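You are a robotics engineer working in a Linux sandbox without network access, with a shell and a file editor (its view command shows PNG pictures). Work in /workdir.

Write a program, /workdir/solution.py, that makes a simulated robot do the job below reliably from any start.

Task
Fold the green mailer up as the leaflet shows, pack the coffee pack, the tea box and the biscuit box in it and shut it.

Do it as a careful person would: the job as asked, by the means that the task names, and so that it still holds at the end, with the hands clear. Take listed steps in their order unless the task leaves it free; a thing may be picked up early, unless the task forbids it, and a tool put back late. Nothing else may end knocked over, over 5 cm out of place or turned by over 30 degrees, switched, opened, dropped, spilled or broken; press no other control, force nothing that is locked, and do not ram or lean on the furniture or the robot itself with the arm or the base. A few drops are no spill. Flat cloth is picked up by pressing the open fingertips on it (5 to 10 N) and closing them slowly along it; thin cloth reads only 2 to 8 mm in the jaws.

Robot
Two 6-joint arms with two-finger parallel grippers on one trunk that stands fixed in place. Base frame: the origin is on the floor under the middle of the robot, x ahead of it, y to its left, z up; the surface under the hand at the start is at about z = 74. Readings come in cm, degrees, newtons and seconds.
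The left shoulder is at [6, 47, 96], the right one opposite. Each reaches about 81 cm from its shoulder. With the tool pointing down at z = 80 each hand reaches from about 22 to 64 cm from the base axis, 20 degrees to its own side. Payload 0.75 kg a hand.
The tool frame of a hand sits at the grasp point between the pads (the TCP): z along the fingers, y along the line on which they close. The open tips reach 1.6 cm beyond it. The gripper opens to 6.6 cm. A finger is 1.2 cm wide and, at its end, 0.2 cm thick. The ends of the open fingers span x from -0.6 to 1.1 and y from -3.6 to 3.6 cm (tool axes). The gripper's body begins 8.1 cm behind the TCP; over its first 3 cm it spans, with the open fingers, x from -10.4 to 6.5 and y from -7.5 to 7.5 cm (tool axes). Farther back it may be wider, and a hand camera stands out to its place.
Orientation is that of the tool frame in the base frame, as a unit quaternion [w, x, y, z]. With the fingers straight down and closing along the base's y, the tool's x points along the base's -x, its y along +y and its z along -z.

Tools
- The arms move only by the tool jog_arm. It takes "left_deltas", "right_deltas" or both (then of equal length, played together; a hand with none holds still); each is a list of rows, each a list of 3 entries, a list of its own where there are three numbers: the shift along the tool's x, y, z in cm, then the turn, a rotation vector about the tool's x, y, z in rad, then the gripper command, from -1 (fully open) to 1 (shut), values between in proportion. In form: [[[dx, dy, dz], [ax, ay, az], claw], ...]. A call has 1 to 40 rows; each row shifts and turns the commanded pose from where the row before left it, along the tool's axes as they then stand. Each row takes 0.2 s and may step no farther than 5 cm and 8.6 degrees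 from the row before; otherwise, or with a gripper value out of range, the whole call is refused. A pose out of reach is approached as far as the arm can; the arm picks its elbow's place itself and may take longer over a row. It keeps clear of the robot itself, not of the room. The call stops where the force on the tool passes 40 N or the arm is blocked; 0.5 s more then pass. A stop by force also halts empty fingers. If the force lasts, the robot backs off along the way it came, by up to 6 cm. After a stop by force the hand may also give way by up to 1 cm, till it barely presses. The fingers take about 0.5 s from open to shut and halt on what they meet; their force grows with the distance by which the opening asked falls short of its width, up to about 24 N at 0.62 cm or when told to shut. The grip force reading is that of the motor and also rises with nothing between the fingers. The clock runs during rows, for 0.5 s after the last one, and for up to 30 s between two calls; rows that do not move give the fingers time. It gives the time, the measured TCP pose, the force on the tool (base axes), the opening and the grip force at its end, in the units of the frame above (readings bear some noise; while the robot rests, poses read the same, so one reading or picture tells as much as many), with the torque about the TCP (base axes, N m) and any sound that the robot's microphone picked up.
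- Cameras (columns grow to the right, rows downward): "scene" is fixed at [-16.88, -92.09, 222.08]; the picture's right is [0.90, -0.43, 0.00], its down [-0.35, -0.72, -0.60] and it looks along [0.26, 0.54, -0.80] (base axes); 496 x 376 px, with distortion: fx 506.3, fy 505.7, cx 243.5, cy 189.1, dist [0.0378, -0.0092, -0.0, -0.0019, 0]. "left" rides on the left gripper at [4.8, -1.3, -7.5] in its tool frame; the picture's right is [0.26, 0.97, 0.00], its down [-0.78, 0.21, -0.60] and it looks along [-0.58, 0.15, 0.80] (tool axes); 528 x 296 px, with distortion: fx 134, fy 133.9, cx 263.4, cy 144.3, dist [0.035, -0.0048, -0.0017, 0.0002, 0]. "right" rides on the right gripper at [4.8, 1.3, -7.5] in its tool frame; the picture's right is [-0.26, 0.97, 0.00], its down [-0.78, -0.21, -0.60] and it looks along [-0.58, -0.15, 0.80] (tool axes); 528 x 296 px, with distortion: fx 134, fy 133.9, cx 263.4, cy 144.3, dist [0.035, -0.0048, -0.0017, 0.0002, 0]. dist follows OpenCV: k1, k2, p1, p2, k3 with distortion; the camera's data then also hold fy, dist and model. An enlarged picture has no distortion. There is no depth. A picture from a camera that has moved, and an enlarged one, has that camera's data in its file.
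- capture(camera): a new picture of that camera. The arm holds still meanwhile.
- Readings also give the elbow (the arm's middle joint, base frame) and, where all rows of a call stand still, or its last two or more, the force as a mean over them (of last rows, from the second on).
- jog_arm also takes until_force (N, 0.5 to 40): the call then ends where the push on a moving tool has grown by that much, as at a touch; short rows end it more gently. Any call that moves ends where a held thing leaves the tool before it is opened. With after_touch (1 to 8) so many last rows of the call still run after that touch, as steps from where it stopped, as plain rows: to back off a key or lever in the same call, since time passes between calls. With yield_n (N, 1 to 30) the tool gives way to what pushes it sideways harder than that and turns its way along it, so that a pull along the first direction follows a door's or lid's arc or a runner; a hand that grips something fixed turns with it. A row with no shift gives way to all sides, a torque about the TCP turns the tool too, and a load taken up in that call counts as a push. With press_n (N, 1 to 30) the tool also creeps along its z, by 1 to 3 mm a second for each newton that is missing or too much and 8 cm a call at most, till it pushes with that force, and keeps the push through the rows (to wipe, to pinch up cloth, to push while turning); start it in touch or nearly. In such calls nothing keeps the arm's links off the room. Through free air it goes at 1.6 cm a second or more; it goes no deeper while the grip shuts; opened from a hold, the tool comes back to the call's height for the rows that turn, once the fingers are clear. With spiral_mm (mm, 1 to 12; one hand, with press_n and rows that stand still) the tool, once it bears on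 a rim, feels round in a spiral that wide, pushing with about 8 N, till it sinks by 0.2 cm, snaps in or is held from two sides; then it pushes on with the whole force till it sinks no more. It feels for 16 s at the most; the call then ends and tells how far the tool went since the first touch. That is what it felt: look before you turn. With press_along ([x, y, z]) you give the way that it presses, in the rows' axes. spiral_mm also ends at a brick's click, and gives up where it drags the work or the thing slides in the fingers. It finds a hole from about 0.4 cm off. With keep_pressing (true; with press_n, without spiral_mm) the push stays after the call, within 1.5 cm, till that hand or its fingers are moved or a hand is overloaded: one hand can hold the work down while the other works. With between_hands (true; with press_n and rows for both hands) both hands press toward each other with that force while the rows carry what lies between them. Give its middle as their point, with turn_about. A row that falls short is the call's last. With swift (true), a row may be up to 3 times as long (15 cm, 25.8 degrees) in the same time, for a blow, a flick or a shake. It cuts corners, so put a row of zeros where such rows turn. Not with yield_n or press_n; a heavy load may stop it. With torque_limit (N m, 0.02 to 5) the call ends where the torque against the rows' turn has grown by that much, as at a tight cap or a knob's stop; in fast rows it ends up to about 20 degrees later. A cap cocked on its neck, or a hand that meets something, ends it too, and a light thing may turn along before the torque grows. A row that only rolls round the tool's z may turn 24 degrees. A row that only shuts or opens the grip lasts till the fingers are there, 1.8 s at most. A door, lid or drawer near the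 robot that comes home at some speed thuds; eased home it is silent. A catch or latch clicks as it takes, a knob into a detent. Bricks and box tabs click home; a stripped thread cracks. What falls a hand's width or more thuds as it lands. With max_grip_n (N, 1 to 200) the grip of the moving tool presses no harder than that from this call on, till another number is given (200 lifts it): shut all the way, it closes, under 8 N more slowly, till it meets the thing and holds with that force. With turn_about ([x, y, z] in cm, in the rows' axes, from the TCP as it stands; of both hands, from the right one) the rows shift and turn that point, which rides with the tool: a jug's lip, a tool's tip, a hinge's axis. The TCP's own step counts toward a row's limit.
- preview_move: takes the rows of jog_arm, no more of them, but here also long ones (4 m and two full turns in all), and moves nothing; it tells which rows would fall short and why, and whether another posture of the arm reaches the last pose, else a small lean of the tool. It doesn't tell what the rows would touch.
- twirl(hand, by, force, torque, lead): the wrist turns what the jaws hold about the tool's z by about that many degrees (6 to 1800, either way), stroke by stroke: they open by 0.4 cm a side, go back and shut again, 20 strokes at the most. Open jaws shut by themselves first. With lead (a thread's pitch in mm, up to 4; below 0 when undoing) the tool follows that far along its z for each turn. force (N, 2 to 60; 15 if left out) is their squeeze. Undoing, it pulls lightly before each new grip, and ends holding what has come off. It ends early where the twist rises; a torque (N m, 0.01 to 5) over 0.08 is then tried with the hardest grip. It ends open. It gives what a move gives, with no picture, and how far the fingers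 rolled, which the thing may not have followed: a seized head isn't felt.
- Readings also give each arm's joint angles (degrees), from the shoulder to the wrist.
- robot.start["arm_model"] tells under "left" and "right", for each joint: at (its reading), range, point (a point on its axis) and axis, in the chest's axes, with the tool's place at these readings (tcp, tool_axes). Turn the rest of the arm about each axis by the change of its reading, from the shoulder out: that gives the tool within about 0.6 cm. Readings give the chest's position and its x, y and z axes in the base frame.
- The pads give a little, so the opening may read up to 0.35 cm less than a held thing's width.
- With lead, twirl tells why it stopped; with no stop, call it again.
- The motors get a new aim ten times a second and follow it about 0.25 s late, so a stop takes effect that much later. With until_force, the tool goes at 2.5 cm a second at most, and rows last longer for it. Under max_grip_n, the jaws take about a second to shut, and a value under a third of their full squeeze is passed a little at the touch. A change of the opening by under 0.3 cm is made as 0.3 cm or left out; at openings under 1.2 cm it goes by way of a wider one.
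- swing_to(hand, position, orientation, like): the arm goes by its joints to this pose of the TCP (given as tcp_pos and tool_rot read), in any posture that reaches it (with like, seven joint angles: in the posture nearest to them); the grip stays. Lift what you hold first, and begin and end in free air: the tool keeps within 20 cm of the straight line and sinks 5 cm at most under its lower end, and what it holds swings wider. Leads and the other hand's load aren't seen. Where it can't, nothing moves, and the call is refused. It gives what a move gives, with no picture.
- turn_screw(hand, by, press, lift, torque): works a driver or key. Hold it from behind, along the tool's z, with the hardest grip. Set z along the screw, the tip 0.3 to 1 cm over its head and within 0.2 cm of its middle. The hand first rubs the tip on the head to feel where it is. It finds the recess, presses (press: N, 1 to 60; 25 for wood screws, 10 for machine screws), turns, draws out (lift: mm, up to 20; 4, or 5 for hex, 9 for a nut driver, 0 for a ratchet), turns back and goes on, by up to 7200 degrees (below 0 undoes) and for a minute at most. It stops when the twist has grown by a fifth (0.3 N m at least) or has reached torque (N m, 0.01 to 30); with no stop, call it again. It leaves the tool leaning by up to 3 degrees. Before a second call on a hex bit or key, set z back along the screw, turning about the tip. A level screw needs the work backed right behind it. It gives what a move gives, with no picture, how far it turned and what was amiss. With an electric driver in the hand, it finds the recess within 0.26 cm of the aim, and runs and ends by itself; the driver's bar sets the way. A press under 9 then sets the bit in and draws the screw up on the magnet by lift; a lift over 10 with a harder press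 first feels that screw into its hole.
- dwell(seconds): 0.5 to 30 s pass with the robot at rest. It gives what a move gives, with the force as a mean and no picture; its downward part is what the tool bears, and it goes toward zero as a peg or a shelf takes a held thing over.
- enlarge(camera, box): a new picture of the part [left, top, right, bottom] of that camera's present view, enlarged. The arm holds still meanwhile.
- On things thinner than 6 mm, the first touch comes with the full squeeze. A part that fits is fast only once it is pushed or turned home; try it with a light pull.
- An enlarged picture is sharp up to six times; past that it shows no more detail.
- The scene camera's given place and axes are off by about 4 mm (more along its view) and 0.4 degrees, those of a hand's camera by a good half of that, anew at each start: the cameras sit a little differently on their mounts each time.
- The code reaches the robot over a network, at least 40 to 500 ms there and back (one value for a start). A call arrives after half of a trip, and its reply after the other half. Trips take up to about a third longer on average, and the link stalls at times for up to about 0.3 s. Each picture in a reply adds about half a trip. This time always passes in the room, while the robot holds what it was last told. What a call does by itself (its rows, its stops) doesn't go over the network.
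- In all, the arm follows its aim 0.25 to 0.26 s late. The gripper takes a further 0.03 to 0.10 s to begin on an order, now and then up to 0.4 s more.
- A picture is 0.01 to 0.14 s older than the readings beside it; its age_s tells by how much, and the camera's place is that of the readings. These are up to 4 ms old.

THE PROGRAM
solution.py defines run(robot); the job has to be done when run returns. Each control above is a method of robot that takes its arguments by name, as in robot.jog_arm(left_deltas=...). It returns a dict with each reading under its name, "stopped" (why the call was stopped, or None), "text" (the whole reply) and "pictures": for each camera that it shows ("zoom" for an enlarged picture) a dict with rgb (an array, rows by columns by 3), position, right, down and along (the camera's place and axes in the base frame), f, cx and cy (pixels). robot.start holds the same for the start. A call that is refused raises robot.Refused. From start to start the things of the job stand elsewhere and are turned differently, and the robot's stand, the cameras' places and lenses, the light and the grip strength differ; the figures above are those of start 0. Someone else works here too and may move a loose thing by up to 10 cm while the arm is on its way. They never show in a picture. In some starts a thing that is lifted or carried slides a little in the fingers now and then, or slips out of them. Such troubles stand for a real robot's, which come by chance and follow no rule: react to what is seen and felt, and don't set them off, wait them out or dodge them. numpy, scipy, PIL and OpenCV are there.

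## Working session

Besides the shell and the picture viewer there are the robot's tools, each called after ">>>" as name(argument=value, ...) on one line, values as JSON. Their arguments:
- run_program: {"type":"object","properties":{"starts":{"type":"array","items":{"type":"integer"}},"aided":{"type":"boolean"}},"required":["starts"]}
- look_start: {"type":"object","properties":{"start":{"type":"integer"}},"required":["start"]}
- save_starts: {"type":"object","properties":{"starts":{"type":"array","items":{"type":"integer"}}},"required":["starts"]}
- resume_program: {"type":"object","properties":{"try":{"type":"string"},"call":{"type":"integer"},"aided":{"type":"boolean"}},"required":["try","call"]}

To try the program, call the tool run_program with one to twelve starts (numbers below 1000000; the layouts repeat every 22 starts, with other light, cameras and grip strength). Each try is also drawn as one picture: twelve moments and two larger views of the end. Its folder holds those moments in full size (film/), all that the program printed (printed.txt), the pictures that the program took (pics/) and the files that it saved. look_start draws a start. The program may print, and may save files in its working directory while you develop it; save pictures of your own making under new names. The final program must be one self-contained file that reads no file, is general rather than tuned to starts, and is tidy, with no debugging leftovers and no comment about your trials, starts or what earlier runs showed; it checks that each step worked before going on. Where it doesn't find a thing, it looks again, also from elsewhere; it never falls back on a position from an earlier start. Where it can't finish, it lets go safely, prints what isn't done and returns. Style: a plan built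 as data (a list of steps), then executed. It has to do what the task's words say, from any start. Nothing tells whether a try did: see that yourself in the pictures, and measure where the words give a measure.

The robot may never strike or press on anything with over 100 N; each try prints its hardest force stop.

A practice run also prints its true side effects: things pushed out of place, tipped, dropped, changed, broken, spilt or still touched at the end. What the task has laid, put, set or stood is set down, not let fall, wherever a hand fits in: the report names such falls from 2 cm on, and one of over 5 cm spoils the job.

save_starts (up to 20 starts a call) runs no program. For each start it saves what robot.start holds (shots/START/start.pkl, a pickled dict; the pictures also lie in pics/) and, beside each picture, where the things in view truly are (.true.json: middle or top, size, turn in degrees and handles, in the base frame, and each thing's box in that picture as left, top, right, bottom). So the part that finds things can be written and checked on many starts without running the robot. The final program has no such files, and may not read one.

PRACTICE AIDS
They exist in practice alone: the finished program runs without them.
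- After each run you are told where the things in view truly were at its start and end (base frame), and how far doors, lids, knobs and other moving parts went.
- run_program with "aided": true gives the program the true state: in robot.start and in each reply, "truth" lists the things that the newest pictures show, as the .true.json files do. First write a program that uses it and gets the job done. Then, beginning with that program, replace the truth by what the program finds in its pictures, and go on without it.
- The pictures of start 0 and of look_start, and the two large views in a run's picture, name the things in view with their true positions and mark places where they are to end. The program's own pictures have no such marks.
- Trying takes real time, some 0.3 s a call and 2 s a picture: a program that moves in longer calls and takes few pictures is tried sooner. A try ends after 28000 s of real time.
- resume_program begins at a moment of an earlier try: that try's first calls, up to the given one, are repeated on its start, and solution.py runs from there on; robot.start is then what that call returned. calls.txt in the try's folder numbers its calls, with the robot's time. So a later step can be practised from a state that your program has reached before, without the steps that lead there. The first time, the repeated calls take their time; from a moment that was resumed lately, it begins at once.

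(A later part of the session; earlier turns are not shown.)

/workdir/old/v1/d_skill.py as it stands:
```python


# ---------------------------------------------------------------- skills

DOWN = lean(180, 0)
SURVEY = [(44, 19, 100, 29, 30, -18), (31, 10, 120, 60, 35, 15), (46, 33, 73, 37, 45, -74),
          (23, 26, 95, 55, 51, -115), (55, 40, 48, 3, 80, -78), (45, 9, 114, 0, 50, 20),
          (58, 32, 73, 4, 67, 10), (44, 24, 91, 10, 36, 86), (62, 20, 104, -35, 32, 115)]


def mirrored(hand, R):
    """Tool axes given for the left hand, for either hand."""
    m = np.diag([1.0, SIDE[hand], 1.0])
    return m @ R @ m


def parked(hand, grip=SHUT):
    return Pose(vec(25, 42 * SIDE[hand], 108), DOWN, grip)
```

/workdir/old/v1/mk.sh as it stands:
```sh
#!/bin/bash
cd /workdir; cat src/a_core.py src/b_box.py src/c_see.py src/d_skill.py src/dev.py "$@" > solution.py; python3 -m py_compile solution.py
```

```bash
cd /workdir && ls && wc -l src/*.py && cat mk.sh && cat src/c_see.py
```

```text
__pycache__
bound.pkl
cf.py
cov.py
dry.py
e.py
e_bw.py
eg.py
env.py
ev.py
fr3.py
gd.py
last.sh
lg.sh
lib.py
lk.py
lz.py
mk.sh
mont.py
o1.txt
o2.txt
old
oldroll.py
pics
plan.py
pr.py
rs.sh
runs
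shots
show.sh
sm.py
solution.py
src
st.py
st2.sh
start0
sub.py
t1.py
t2.py
t3.py
v
viz.py
x1.py
  399 src/a_core.py
  170 src/b_box.py
  348 src/c_see.py
  307 src/d_skill.py
  127 src/dev.py
  223 src/e_fold.py
  289 src/f_pack.py
  134 src/g_plan.py
 1997 total
#!/bin/bash
# mk.sh [python lines for the dev build]; mk.sh final
cd /workdir; cat src/[a-g]_*.py > solution.py
if [ "$1" != final ]; then cat src/dev.py >> solution.py; for l in "$@"; do echo "$l" >> solution.py; done; fi
python3 -m py_compile solution.py


# ---------------------------------------------------------------- pictures

def hues(rgb):
    """Redness, blueness and brightness of a picture, as logarithms that are zero for the table."""
    r, g, b = np.moveaxis(rgb[::4, ::4], -1, 0)
    beige = rgb[::4, ::4][(b > 0.6 * r) & (b < r) & (r > 0.93 * g) & (r < 1.25 * g) & (g > 60)]
    table = np.median(beige / beige[:, 1:2], 0) * np.percentile(beige[:, 1], 70) if len(beige) else vec(170, 160, 145)
    red, green, blue = np.moveaxis(np.log((cv2.GaussianBlur(rgb, (0, 0), 0.7) + 10) / (table + 10)), -1, 0)
    return red - green, blue - green, green


def is_green(rgb):
    return rgb[..., 1] - np.maximum(rgb[..., 0], rgb[..., 2]) > 0.11 * (rgb[..., 1] + 12)


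def blobs(mask):
    """The mask without its specks, each of its patches filled up to its hull."""
    mask = cv2.morphologyEx(np.uint8(mask), cv2.MORPH_OPEN, np.ones((3, 3)))
    mask = cv2.morphologyEx(mask, cv2.MORPH_CLOSE, np.ones((5, 5)))
    for outline in cv2.findContours(mask, cv2.RETR_EXTERNAL, cv2.CHAIN_APPROX_SIMPLE)[0]:
        cv2.fillConvexPoly(mask, cv2.convexHull(outline), 1)
    return mask > 0


def sort_colours(rgb):
    """For each pixel, whether it shows the mailer, one of its cut edges, one of the goods, or something pale."""
    red, blue, light = hues(rgb)
    green = is_green(rgb) & (red < -0.13) & (light > -2.2)
    yellow = blobs((blue < -0.35) & (blue < -2.2 * red) & (red > -0.08)) & ~green
    scarlet = blobs((red > 0.38) & (blue > -0.3 * red)) & ~green & ~yellow
    fringed = cv2.dilate(np.uint8(yellow | scarlet), np.ones((3, 3))) > 0
    brown = blobs((red > 0.075 - 0.015 * light) & (blue > -2.2 * red) & ~fringed) & ~green & ~fringed
    pale = (light > -0.85) & ~(green | yellow | scarlet)
    bare = pale & (np.abs(red) < 0.1) & (np.abs(blue + 0.04) < 0.17) & ~brown
    tint = np.where(light > -1.7, np.clip(red, -0.35, 0), -0.35).astype(np.float32)
    cut = np.clip(cv2.morphologyEx(tint, cv2.MORPH_TOPHAT, np.ones((7, 7))) / 0.15 - 0.3, 0, 1)
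    cut *= cv2.blur(np.float32(green), (9, 9)) > 0.3
    masks = {'mailer': green, 'tea box': yellow, 'biscuit box': scarlet, 'coffee pack': brown,
             'pale': pale, 'bare': bare, 'cut': cut}
    return {name: np.float32(mask) for name, mask in masks.items()}


class View:
    """A picture, freed of distortion, with the place and axes (right, down, along) of its camera."""

    def __init__(self, picture, arm=None, q=None):
        self.focus = vec(picture['f'], picture.get('fy', picture['f']))
        self.centre = vec(picture['cx'], picture['cy'])
        self.rgb = np.asarray(picture['rgb'], np.float32)
        if picture.get('dist') is not None:
            lens = np.vstack([np.column_stack([np.diag(self.focus), self.centre]), Z])
            self.rgb = cv2.undistort(self.rgb, lens, np.array(picture['dist'], float))
        self.shows = sort_colours(self.rgb)
        self.given = (np.array(picture['position'], float),
                      np.column_stack([picture[k] for k in ('right', 'down', 'along')]).astype(float))
        self.arm, self.q, self.camera = arm, q, self.given
        if arm:
            p, R = arm.read_pose(q)
            self.mount = R.T @ (self.given[0] - p), R.T @ self.given[1]
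            self.correct(arm.errors)

    def correct(self, errors):
        """Puts the camera where it truly is, by the errors of its arm or, if it is fixed, by its own."""
        if self.arm:
            p, R = self.arm.true_pose(self.q, errors)
            self.camera = p + R @ (self.mount[0] + errors[14:17]), R @ turn_by(errors[11:14]) @ self.mount[1]
        else:
            self.camera = self.given[0] + errors[:3], turn_by(errors[3:]) @ self.given[1]
        return self

    def project(self, points):
        d = (points - self.camera[0]) @ self.camera[1]
        return d[..., :2] / np.maximum(d[..., 2:], 1e-3) * self.focus + self.centre

    def colours(self, pixels):
        """Colours at pixel positions; black outside the picture."""
        at = [pixels[..., 1], pixels[..., 0]]
        return np.stack([map_coordinates(self.rgb[..., c], at, order=1) for c in range(3)], -1)

    def rays(self):
        rows, columns = np.indices(self.rgb.shape[:2])
        rays = np.dstack([(np.dstack([columns, rows]) - self.centre) / self.focus, np.ones(rows.shape)])
        return rays @ self.camera[1].T / np.linalg.norm(rays, axis=2, keepdims=True)

    def evidence(self, thing):
        """For each pixel, how far it speaks for a thing (up to 1) or against it (-1).

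        Seen from above, glare can make the goods as pale as the table; in the box all that is pale is glare.
        Patches that reach beyond the table do not count."""
        shows = self.shows
        if thing.name == 'mailer':
            return shows['mailer'] - shows['bare']
        origin, rays = self.camera[0], self.rays()
        ground = origin + rays * (TABLE - origin[2]) / np.minimum(rays[..., 2:], -1e-3)
        patches = cv2.connectedComponents(np.uint8(shows[thing.name]))[1]
        outside = np.isin(patches, patches[(np.abs(ground[..., :2] - (40, 0)) > (45, 64)).any(2)])
        others = ['mailer', 'tea box', 'biscuit box'] + ['coffee pack'] * (thing.name != 'biscuit box')
        steep = rays[..., 2] < -cos(28)
        against = np.max([shows['bare'] * np.where(steep, 0.2, 1), *(shows[name] for name in others)], 0)
        if thing.base:
            against = np.where(shows['pale'], -0.5, against)
        return np.where(patches > 0, ~outside, -against).astype(np.float32)

    def cover(self, thing):
        """Mask of the pixels that a thing would cover."""
        mask = np.zeros(self.rgb.shape[:2], np.uint8)
        for face in thing.faces():
            d = (face - self.camera[0]) @ self.camera[1]
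            ahead = d[:, 2] > 1
            if not ahead.all():
                cut = ahead != np.roll(ahead, -1)
                a, b = d[cut], np.roll(d, -1, 0)[cut]
                d = np.vstack([d[ahead], a + (b - a) * (1 - a[:, 2:]) / (b - a)[:, 2:]])
            if len(d):
                pixels = np.int32(16 * (d[:, :2] / d[:, 2:] * self.focus + self.centre))
                cv2.fillConvexPoly(mask, cv2.convexHull(pixels), 1, shift=4)
        return mask

    def pixel_size(self, thing):
        return np.linalg.norm(thing.origin - self.camera[0]) / self.focus[0]


def agreement(views, thing):
    """A function that tells by how many square cm the pictures bear out a guess at this thing."""
    pictures = [(view, view.evidence(thing), view.pixel_size(thing) ** 2) for view in views]

    def score(guess):
        masks = [view.cover(guess) for view, _, _ in pictures]
        return sum(cv2.mean(evidence, mask)[0] * cv2.countNonZero(mask) * area
                   for (_, evidence, area), mask in zip(pictures, masks))
    return score


def likeness(views, thing):
    """From 0 to 1, how well the outline of a thing fits the pictures; 0 if they hardly show it."""
    right = wrong = 0.0
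    for view in views:
        evidence, mask, size = view.evidence(thing), view.cover(thing), view.pixel_size(thing)
        gap = cv2.distanceTransform(1 - mask, cv2.DIST_L2, 3) * size
        right += (evidence[mask > 0] > 0).sum() * size ** 2
        wrong += ((evidence[(gap > 0) & (gap < 2.5)] == 1).sum() - evidence[mask > 0].clip(max=0).sum()) * size ** 2
    return right / (right + wrong) if right > 12 else 0.0


def climb(score, x, moves, scales):
    """Goes uphill by ever smaller moves."""
    best = score(x)
    for scale in scales:
        start = None
        while start is not x:
            start = x
            for move in (sign * scale * np.asarray(m) for m in moves for sign in (1, -1)):
                while (there := score(x + move)) > best + 1e-3:
                    x, best = x + move, there
    return x, best


def search(views, thing, xs, ys, yaws):
    """The thing at that one of all the given places which the pictures bear out best."""
    rng = np.random.default_rng(0)
    faces = thing.at((0, 0, 0)).faces()
    sizes = np.array([np.sort(np.ptp(face, axis=0))[1:].prod() for face in faces])
    points = np.vstack([rng.dirichlet(np.full(len(face), 0.3), count) @ face
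                        for face, count in zip(faces, np.int32(min(260 / sizes.sum(), 1) * sizes) + 1)])
    shifts = np.array(list(product(xs, ys, [0])), float)
    scores = np.zeros((len(yaws), len(shifts)))
    for view in views:
        evidence = np.pad(view.evidence(thing), 1)
        for i, yaw in enumerate(yaws):
            pixels = view.project(points @ turn(Z, yaw).T + shifts[:, None])
            column, row = np.int32(np.clip(pixels + 1.5, 0, np.array(evidence.shape[::-1]) - 1)).T
            scores[i] += evidence[row, column].sum(0)
    guesses = [thing.at((*shifts[j, :2], yaw)) for j, yaw in zip(scores.argmax(1), yaws)]
    return max(guesses, key=agreement(views, guesses[scores.max(1).argmax()]))


def fit_good(views, good):
    """Fits the place of one of the goods to pictures."""
    score = agreement(views, good)
    return good.at(climb(lambda x: score(good.at(x)), good.place, np.diag([1, 1, 10.0]), (1, 0.4, 0.15, 0.06))[0])


# ---------------------------------------------------------------- the mailer's edges

EDGE_SPACING = 0.5


def panel_edges():
    """Points along the panels' outlines: panel number, place, outward direction, and whether no crease is there."""
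    samples = []
    for i, (name, panel) in enumerate(PANELS.items()):
        middle = panel.outline.mean(0)
        joined = [HULLS[other] for other in PANELS if other == panel.parent or PANELS[other].parent == name]
        for a, b in zip(panel.outline, np.roll(panel.outline, -1, 0)):
            out = unit([b[1] - a[1], a[0] - b[0]])
            out *= np.sign(out @ (a - middle))
            count = max(1, int(np.linalg.norm(b - a) / EDGE_SPACING))
            for at in a + (b - a) * (np.arange(count)[:, None] + 0.5) / count:
                samples.append((i, (*at, 0), (*out, 0), min((hull @ (*at, 1)).max() for hull in joined) > 0.1))
    return map(np.array, zip(*samples))


EDGE_PANEL, EDGE_AT, EDGE_OUT, EDGE_CUT = panel_edges()
Match = namedtuple('Match', 'panel at pixel normal')


def placed(mailer, panel, at):
    """Points of the flat blank, carried along by their panels."""
    turns, shifts = map(np.array, zip(*mailer.frames.values()))
    return np.einsum('nij,nj->ni', turns[panel], at) + shifts[panel]


def meets_card(mailer, origin, rays):
    """Whether each ray meets a panel."""
    meets = np.zeros(len(rays), bool)
    for name, (R, t) in mailer.frames.items():
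        o, d, hull = (origin - t) @ R, rays @ R, HULLS[name]
        s = (CARD / 2 - o[2]) / np.where(np.abs(d[:, 2]) < 1e-9, 1e-9, d[:, 2])
        meets |= (s > 0) & (((o[:2] + s[:, None] * d[:, :2]) @ hull[:, :2].T + hull[:, 2]).max(1) < 0.1)
    return meets


def silhouette(view, mailer):
    """The edge points that stand out against the room: panel, place, pixel and outward normal."""
    origin, axes = view.camera
    middle = EDGE_AT + Z * CARD / 2
    points = placed(mailer, EDGE_PANEL, middle)
    out, along, up = (placed(mailer, EDGE_PANEL, middle + d) - points for d in (EDGE_OUT, np.cross(EDGE_OUT, Z), Z))
    rays = points - origin
    far = np.linalg.norm(rays, axis=1, keepdims=True)
    beside = np.cross(along, rays)
    beside *= np.sign((beside * out).sum(1, keepdims=True)) / np.linalg.norm(beside, axis=1, keepdims=True)
    free = rays @ axes[:, 2] > 0.4 * far[:, 0]
    for gap in (0.25, 0.25 + 2.5 * far / view.focus[0]):
        free &= ~meets_card(mailer, origin, rays + beside * gap)
    face = np.sign((beside * up).sum(1, keepdims=True)) * CARD / 2
    points, at = (points + face * up)[free], (middle + face * Z)[free]
    pixel = view.project(points)
    run = view.project(points + 0.05 * along[free]) - pixel
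    normal = run[:, ::-1] * (1, -1) / (np.linalg.norm(run, axis=1, keepdims=True) + 1e-9)
    normal *= np.sign(((view.project(points + 0.05 * beside[free]) - pixel) * normal).sum(1, keepdims=True))
    return Match(EDGE_PANEL[free], at, pixel, normal)


def match_edges(view, mailer, reach):
    """Finds where the green ends within so many pixels of the mailer's silhouette."""
    guess = silhouette(view, mailer)
    steps = np.arange(-reach - 3, reach + 3.01, 0.5)
    colours = view.colours(guess.pixel[:, None] + steps[None, :, None] * guess.normal[:, None])
    found, offsets = [], []
    for i, (g, c) in enumerate(zip(is_green(colours), colours)):
        ends = [k for k in np.flatnonzero(g[:-1] & ~g[1:]) if 6 <= k < len(g) - 7
                and g[k - 5:k].all() and not g[k + 2:k + 7].any() and c[k + 6].sum() > 1.25 * c[k - 5].sum()]
        if ends:
            k = min(ends, key=lambda k: abs(steps[k]))
            rise = c[k + 6] - c[k - 5]
            share = np.clip((c[k - 5:k + 7] - c[k - 5]) @ rise / (rise @ rise), 0, 1)
            found.append(i)
            offsets.append(steps[k + 6] - 0.5 * (share.sum() - 0.5))
    panel, at, pixel, normal = (a[np.array(found, int)] for a in guess)
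    return Match(panel, at, pixel + normal * np.reshape(offsets, (-1, 1)), normal)


def misfits(views, matches, mailer, scale):
    """How many pixels each matched edge point is off, with the weight of the large errors cut down."""
    errors = np.concatenate([((view.project(placed(mailer, m.panel, m.at)) - m.pixel) * m.normal).sum(1)
                             for view, m in zip(views, matches)])
    return np.sign(errors) * scale * np.sqrt(np.log1p((0.5 * errors / scale) ** 2))


def settle(views, start, spread, apply, reaches):
    """Fits numbers, known to lie near start, to the mailer's edges; apply makes a mailer of them."""
    def residuals(x):
        return np.r_[misfits(views, matches, apply(x), max(reach / 6, 0.3)), (x - start) / spread]

    x = start
    for reach in reaches:
        mailer = apply(x)
        matches = [match_edges(view, mailer, reach) for view in views]
        x = least_squares(residuals, x, method='lm', max_nfev=8 * len(x), xtol=1e-4, ftol=1e-4).x
    return x


def calibrate(arms, views, blank):
    """Fits both arms' errors and the blank's place to the hands' pictures of the flat blank."""
    def apply(x):
        arms['left'].errors, arms['right'].errors = np.split(x[3:], 2)
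        for view in views:
            view.correct(view.arm.errors)
        return blank.at(x[:3])

    start, spread = np.r_[blank.place, np.zeros(34)], np.r_[3, 3, 5, Arm.SPREAD, Arm.SPREAD]
    return apply(settle(views, start, spread, apply, (24, 18, 12, 6, 3, 2)))


def calibrate_scene(view, blank):
    """The errors of the fixed camera's place and turn, from its picture of the blank."""
    def apply(x):
        view.correct(x)
        return blank

    return settle([view], np.zeros(6), vec(0.6, 0.6, 0.6, 0.5, 0.5, 0.5), apply, (16, 8, 4, 2))


def cut_edge_support(views, mailer):
    """A function that tells how many cm of a guess's cut edges run along the tan lines in the pictures."""
    lines = [cv2.GaussianBlur(cv2.dilate(view.shows['cut'], np.ones((3, 3))), (0, 0), 0.25 / view.pixel_size(mailer))
             for view in views]

    def score(guess):
        points = placed(guess, EDGE_PANEL[EDGE_CUT], EDGE_AT[EDGE_CUT] + Z * CARD / 2)
        return EDGE_SPACING * sum(map_coordinates(line, view.project(points).T[::-1], order=1).sum()
                                  for view, line in zip(views, lines))
    return score


def fit_mailer(views, expected, before, locked):
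    """Fits the mailer's place, and those of its folds that are creased but not locked, to pictures.

    What they don't show stays as expected; what was to change may be anywhere on its way."""
    names = [name for name in FOLDS if name not in locked and (expected.folds[name] or before.folds[name])]
    start, old = (np.r_[box.place, [box.folds[name] for name in names]] for box in (expected, before))
    slack = np.r_[1, 1, 4, np.full(len(names), 6.0)] + np.abs(start - old) / 3
    basis = dict(zip(['x', 'y', 'yaw'] + names, np.diag([1, 1, 3] + [8.0] * len(names))))
    moves = list(basis.values())
    pairs = [basis[a] - basis[b] for a, b in zip(names, names[1:]) if (PANELS[a].axis == PANELS[b].axis).all()]
    areas, lines = agreement(views, expected), cut_edge_support(views, expected)

    def apply(x):
        return Mailer(x[:3], {**expected.folds, **dict(zip(names, x[3:]))})

    def score(x):
        guess = apply(x)
        return areas(guess) + lines(guess) - 3 * np.log1p(((x - start) / slack) ** 2).sum()

    def sweep(x):
        for i in range(3, len(x)):
            angles = np.arange(min(start[i], old[i]) - 32, max(start[i], old[i]) + 33, 8)
            x = max([x] + [np.r_[x[:i], angle, x[i + 1:]] for angle in angles], key=score)
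        return x

    firsts = np.linspace(start, old, 3 if np.abs(start - old).max() > 2 else 1)
    firsts = [*firsts, *(climb(score, x, moves[:3], [1])[0] for x in firsts)]
    x = max((climb(score, sweep(x), moves, [1]) for x in firsts), key=lambda found: found[1])[0]
    x = climb(score, sweep(x), moves + pairs, (1, 0.4))[0]
    return apply(settle(views, x, np.r_[1, 1, 3, np.full(len(names), 3.0)], apply, (5, 3, 2)))
```

```bash
cd /workdir && cat src/d_skill.py
```

```text
# ---------------------------------------------------------------- looking and getting about

# Joint angles from which a hand's camera sees the middle of the table in many different ways.
SURVEY = [(44, 19, 100, 29, 30, -18), (31, 10, 120, 60, 35, 15), (46, 33, 73, 37, 45, -74),
          (23, 26, 95, 55, 51, -115), (55, 40, 48, 3, 80, -78), (45, 9, 114, 0, 50, 20),
          (58, 32, 73, 4, 67, 10), (44, 24, 91, 10, 36, 86), (62, 20, 104, -35, 32, 115)]
# From where a hand looks at the mailer, first and when in doubt: v and w of its fingertips, and its lean.
VANTAGES = [[(19, 21, 18), (29, 15, 52)], [(27, 29, 30)]]
LOOKOUTS = [(25, 42, 108), (44, 36, 104), (33, 20, 108)]


def lookout(hand, number=0):
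    """A pose high over the hand's own side of the table; the first is where it waits."""
    return Pose(vec(*LOOKOUTS[number]) * (1, SIDE[hand], 1), DOWN, SHUT)


class Cell:
    """The robot, with what it has seen of the things on the table."""

    def __init__(self, robot):
        self.rig = Rig(robot)
        self.box = self.seen = None  # the mailer as it should be by now, and as it was last seen
        self.locked = set()  # folds that can no longer move
        self.goods = {}
        self.holder = None  # the hand that has hold of the front wall
        self.load = {}  # for a hand that carries one of the goods, that good's name and corners in the tool frame
        self.scene, self.scene_errors = View(robot.start['pictures']['scene']), np.zeros(6)

    def note(self, folds):
        self.box = self.box.but(folds)

    def clearance(self, hand, q, grip):
        """How much room an arm would have at these joint angles."""
        rig, other = self.rig, OTHER[hand]
        points, carried = arm_points(rig.arms[hand], q, grip), None
        if hand in self.load:
            (p, R), (carried, corners) = rig.arms[hand].true_pose(q), self.load[hand]
            points = np.vstack([points, p + corners @ R.T])
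        things = [self.box] * bool(self.box) + [g for g in self.goods.values() if g.name != carried and not g.base]
        return min(room_distance(points).min(), *(thing.distance(points).min() for thing in things),
                   cdist(points, arm_points(rig.arms[other], rig.joints(other), rig.grip[other])).min() - 2)

    def route(self, hand, end, grip):
        """The plainest way by joint angles that keeps clear of everything, or else the one with most room."""
        arm, start = self.rig.arms[hand], self.rig.goal[hand]

        def raised(q, by):
            p, R = arm.true_pose(q)
            higher = arm.joints_for(p + by * Z, R, q)
            return q if higher is None else higher

        def room(route):
            legs = [np.linspace(a, b, int(np.abs(b - a).max() / 4) + 2)[1:] for a, b in zip([start] + route, route)]
            return min(self.clearance(hand, q, grip) for q in np.vstack(legs))

        enough = min(3.3, self.clearance(hand, start, grip), self.clearance(hand, end, grip)) - 0.3
        tried = []
        for via in ([], [self.rig.solve(hand, lookout(hand))]):
            for first, last in ((0, 0), (3, 3), (7, 0), (0, 7), (7, 7), (15, 15)):
                route = [raised(start, first)] * (first > 0) + via + [raised(end, last)] * (last > 0) + [end]
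                tried.append((room(route), route))
                if tried[-1][0] >= enough:
                    return route
        return max(tried, key=lambda found: found[0])[1]

    def travel(self, hand, pose, bend=0):
        """Takes a hand through free air to a pose."""
        rig = self.rig
        end = rig.solve(hand, pose, bend=bend)
        if np.abs(end - rig.goal[hand]).max() > 0.1 or pose.grip != rig.grip[hand]:
            rig.steer({hand: self.route(hand, end, pose.grip)}, {hand: pose.grip}, carrying=hand in self.load)
        if hand in rig.astray or np.abs(rig.joints(hand) - end).max() > 6:
            rig.swing(hand, end)

    def park(self, *hands):
        for hand in hands:
            self.travel(hand, lookout(hand))

    def picture(self, hand):
        picture = self.rig.call('capture', camera=hand)['pictures'][hand]
        return View(picture, self.rig.arms[hand], self.rig.joints(hand))

    def overview(self):
        return View(self.rig.call('capture', camera='scene')['pictures']['scene']).correct(self.scene_errors)

    def close_up(self):
        """The scene camera's enlarged picture of the mailer."""
        pixels, size = self.scene.project(np.vstack(self.box.faces())), self.scene.rgb.shape[1::-1]
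        corners = np.clip([pixels.min(0) - 22, pixels.max(0) + 22], 0, size)
        reply = self.rig.call('enlarge', camera='scene', box=np.int32(corners).ravel().tolist())
        return View(reply['pictures']['zoom']).correct(self.scene_errors)

    def survey(self):
        """Finds the blank and the goods, and learns the errors of the arms and cameras from the blank."""
        rig, views, self.box = self.rig, [], None
        for hand in HANDS:
            rig.arms[hand].errors = np.zeros(17)
            rig.swing(hand, rig.solve(hand, lookout(hand)))
        rig.move({hand: lookout(hand) for hand in HANDS}, rest=3)
        for hand in HANDS:
            for q in [*SURVEY, rig.goal[hand]]:
                rig.steer({hand: [vec(*q)]}, {hand: SHUT})
                rig.learn(hand)
                views.append(self.picture(hand))
        scene = self.overview()
        blank = search([scene] + views[::5], Mailer((0, 0, 0)),
                       np.arange(16, 52, 2), np.arange(-20, 25, 2), np.arange(-180, 180, 5))
        blank = calibrate(rig.arms, views, blank)
        if np.sort([likeness([view], blank) for view in views])[3] < 0.85:
            raise Trouble('the pictures of the blank do not agree')
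        self.box = blank
        self.scene_errors = calibrate_scene(self.close_up(), blank)
        for name in SIZES:
            self.find(name, [scene.correct(self.scene_errors)] + views[4::5])
        self.seen = blank

    def vantage(self, hand, v, w, leaning):
        u = 9 if self.box.folds['back wall'] < 45 else 0
        return self.box.pose((u, v * SIDE[hand], w), mirrored(hand, lean(90, leaning, -90)))

    def look(self, perhaps=None):
        """Finds where the mailer lies and how it is folded, with more pictures if it is not as expected.

        Its folds may lie anywhere between the expected ones and those given, or else those last seen."""
        hands, views = [hand for hand in HANDS if hand != self.holder], []
        other = self.seen.but(perhaps or {})
        for stands, enough in zip(VANTAGES, (0.92, 0.8)):
            for hand, stand in product(hands, stands):
                self.travel(hand, self.vantage(hand, *stand))
                views.append(self.picture(hand))
            views.append(self.close_up())
            box = fit_mailer(views, self.box, other, self.locked)
            if likeness(views, box) < 0.92:
                near = [at + np.arange(-8, 9) * step for at, step in zip(self.box.place, (1.6, 1.6, 5))]
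                moved = search(views, self.box, *near)
                moved = fit_mailer(views, moved, other.at(moved.place), self.locked)
                box = max(box, moved, key=lambda guess: likeness(views, guess))
            if likeness(views, box) > enough:
                self.box = self.seen = box
                return
        raise Trouble('the mailer is not to be seen clearly')

    def approach(self, hand, pose, bend=0):
        """Travels to a pose at the mailer and checks that it still lies there."""
        self.travel(hand, pose, bend)
        if 0 < likeness([self.picture(hand)], self.box) < 0.7:
            raise Trouble('the mailer has moved')

    def in_box(self, place):
        return bool(self.locked) and (np.abs(self.box.local(vec(*place[:2], TABLE)))[:2] < (6, 9.5)).all()

    def recognise(self, name, views, near=None):
        """Searches pictures for one of the goods; None if it is not in them. From close by, one on its side is told too."""
        length, width, height = SIZES[name]
        area = (np.arange(18, 66, 2), np.arange(-58, 59, 2)) if near is None else near[:2, None] + np.arange(-12, 13)
        places = [search(views, Good(name, (0, 0, 0)), *area, np.arange(0, 180, 20)).place]
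        sizes, good, least = [(length, width, height)], None, 0.5
        if near is not None:
            places, sizes, least = [near] + places, sizes + [(length, height, width)], 0.65
        for size, place in product(sizes, places):
            guess = fit_good(views, Good(name, place, CARD * self.in_box(place), size))
            if likeness(views, guess) > least:
                good, least = guess, likeness(views, guess) + 0.04
        return good

    def find(self, name, views=()):
        """Searches the whole table for one of the goods, from one lookout after another."""
        good = views and self.recognise(name, views)
        for number in range(len(LOOKOUTS)):
            if not good:
                for hand in HANDS:
                    self.travel(hand, lookout(hand, number))
                good = self.recognise(name, [*map(self.picture, HANDS), self.overview()])
        if not good:
            raise Trouble(f'the {name} is nowhere to be seen')
        self.goods[name] = good

    def inspect(self, hand, name, over):
        """Looks at one of the goods from a pose over it, or on the table from beside that, where it does not glare.

        Tells whether it was seen there; if not, it is searched for."""
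        rig, good, views = self.rig, self.goods[name], []
        stands = [shifted(over, over.R @ by) for by in ([0 * X] if good.base else [9 * Y, -9 * Y, 9 * X])]
        for stand in stands:
            if len(views) < 2 and rig.arms[hand].has_play(stand):
                if good.base or self.clearance(hand, rig.solve(hand, stand), stand.grip) > 2:
                    self.travel(hand, stand)
                    views.append(self.picture(hand))
        seen = views and self.recognise(name, views, good.place)
        if seen:
            self.goods[name] = seen
        else:
            self.find(name)
        return bool(seen)


# ---------------------------------------------------------------- holding and moving the mailer

class Handler(Cell):
    """Holds the mailer down, or by its front wall, and shifts it over the table."""

    def lies_at(self, place, within):
        return (np.abs(self.box.place - place) < within).all()

    def press_down(self, hand, spot, axes, force, grip=SHUT, check=False):
        def at(w, down=0):
            return self.box.pose((*spot, w), axes, grip, push=(0, 0, -down))

        (self.approach if check else self.travel)(hand, at(8))
        self.rig.move({hand: [at(1.5), at(0.35), at(0.35, force)]}, step=2, rest=1)

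    def lift_off(self, hand, by=10):
        pose = self.rig.target(hand)
        self.rig.move({hand: [pose, shifted(pose, by * Z)]})

    def slide(self, places, way_in, axes, down=0):
        """Sets a fingertip of each hand against the mailer and pushes it through places.

        way_in lists the left fingertip's points in the box frame; axes gives a hand's tool axes in that frame."""
        def at(box, hand, point, force=0):
            return box.pose(vec(*point) * (1, SIDE[hand], 1), axes(box, hand), push=(0, 0, -force))

        rig, boxes = self.rig, [self.box]
        for hand in HANDS:
            self.approach(hand, at(self.box, hand, way_in[0]))
        for place in places:
            boxes += boxes[-1].on_the_way(place, 4)
        rig.move({h: [at(self.box, h, point) for point in way_in[1:]] for h in HANDS}, step=1.5, rest=1)
        rig.move({h: [at(box, h, way_in[-1], down) for box in boxes] for h in HANDS}, step=1, turn_step=3, rest=1)
        self.box = boxes[-1]
        rig.move({h: [at(self.box, h, point) for point in way_in[::-1]] for h in HANDS}, step=2)

    def lay_blank(self, place):
        """Steers the flat blank by the notches between its back ears and its wings."""
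        def axes(box, hand):
            x, y, _ = self.rig.arms[hand].shoulder - box.point(13, 12 * SIDE[hand], 0)
            return box.R.T @ lean(np.degrees(np.arctan2(y, x)), np.interp(np.hypot(x, y), [46, 72], [0, 45]))

        nearer = np.r_[min(self.box.place[0], place[0]), self.box.place[1:]]
        self.slide([nearer, place], [(13.4, 13.9, 8), (13.4, 13.9, 0.8), (13.3, 13.5, 0.05), (12.95, 11.8, 0.05)],
                   axes, down=2)

    def push_blank(self, place):
        """Pushes the blank outward by the corners between its front ears and its side walls."""
        self.slide([place], [(-7.8, 17.3, 8), (-7.8, 17.3, 1.2), (-7.6, 16.5, 0.6), (-7.4, 16.4, 0.1), (-6.9, 16.4, 0.05)],
                   lambda box, hand: turn(Y, 17) @ mirrored(hand, lean(90, 25, -90)), down=2)

    def draw_near(self, place):
        """Draws the box toward the robot by its back wall."""
        start = np.r_[self.box.point(-1.5, 0, 0)[:2], self.box.place[2]]
        self.slide([start, place], [(10, 17, 11), (9.8, 13.5, 2.8), (9.8, 8.5, 2.8), (9.1, 8.5, 2.8)],
                   lambda box, hand: mirrored(hand, lean(103, 53, 18)))

    def clamp_pose(self, hand, gap=0, angle=90, down=0, box=None):
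        height = 4.3 if any(good.base for good in self.goods.values()) else 3.6
        point = vec(-6.15 - height * cos(angle), 4 * SIDE[hand], CARD / 2 + height * sin(angle))
        axes = turn(Y, angle - 90) @ mirrored(hand, lean(90, 30, 180))
        return (box or self.box).pose(point, axes, grip_for(gap), push=(0, 0, -down))

    def clamp(self, hand, place=None):
        """Has a hand hold the front wall upright, and carries the mailer by it to a place."""
        rig, fresh = self.rig, self.holder != hand
        if fresh:
            self.unclamp()
            self.park(OTHER[hand])
            angle = np.clip(0.75 * self.box.folds['front wall'] + 22.5, 62, 90)
            astride = self.clamp_pose(hand, 3.5 if self.locked else 5, angle)
            self.approach(hand, backed(astride, 9))
            rig.move({hand: astride}, step=1.5, rest=1)
            self.holder = hand
            closing = [(3, angle), (2, (angle + 90) / 2), (1, 90), (0, 90)]
            rig.move({hand: [self.clamp_pose(hand, *way) for way in closing]}, step=0.5, rest=4, max_grip_n=200)
            self.note({'front wall': 90})
        if place is not None and not self.lies_at(place, (1.5, 1.5, 4)):
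            self.park(OTHER[hand])
            boxes, fresh = self.box.on_the_way(place, 4), True
            rig.move({hand: [self.clamp_pose(hand, box=box) for box in boxes]}, step=1.5, turn_step=3, rest=1)
            self.box = boxes[-1]
        if fresh:
            rig.move({hand: self.clamp_pose(hand, down=6)})
            self.look()
            if np.linalg.norm(self.clamp_pose(hand).p - rig.pose(hand).p) > 2:
                self.unclamp()
                raise Trouble('the front wall is not in the jaws')

    def tip_back(self, angle):
        """Tips the clamped tray about the foot of its back wall, which lifts its flat sides off the table."""
        pose, foot, R = self.clamp_pose(self.holder), self.box.point(6.15, 0, 0), turn(self.box.R @ Y, angle)
        self.rig.move({self.holder: Pose(foot + R @ (pose.p - foot), R @ pose.R, pose.grip)}, step=1, turn_step=4, rest=1)
        if not angle:
            self.rig.move({self.holder: self.clamp_pose(self.holder, down=6)})

    def unclamp(self):
        hand, self.holder = self.holder, None
        if hand:
            self.note({'front wall': 90 if self.locked else 79})
            astride = self.clamp_pose(hand, 3.5, 90 if self.locked else 84)
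            self.rig.move({hand: self.rig.target(hand)})
            self.rig.move({hand: self.rig.target(hand)._replace(grip=astride.grip)}, rest=3)
            self.rig.move({hand: [astride, backed(astride, 9)]}, step=2)
            self.park(hand)

    def carry_to(self, place):
        self.clamp(self.holder or 'left', place)
        self.unclamp()
```

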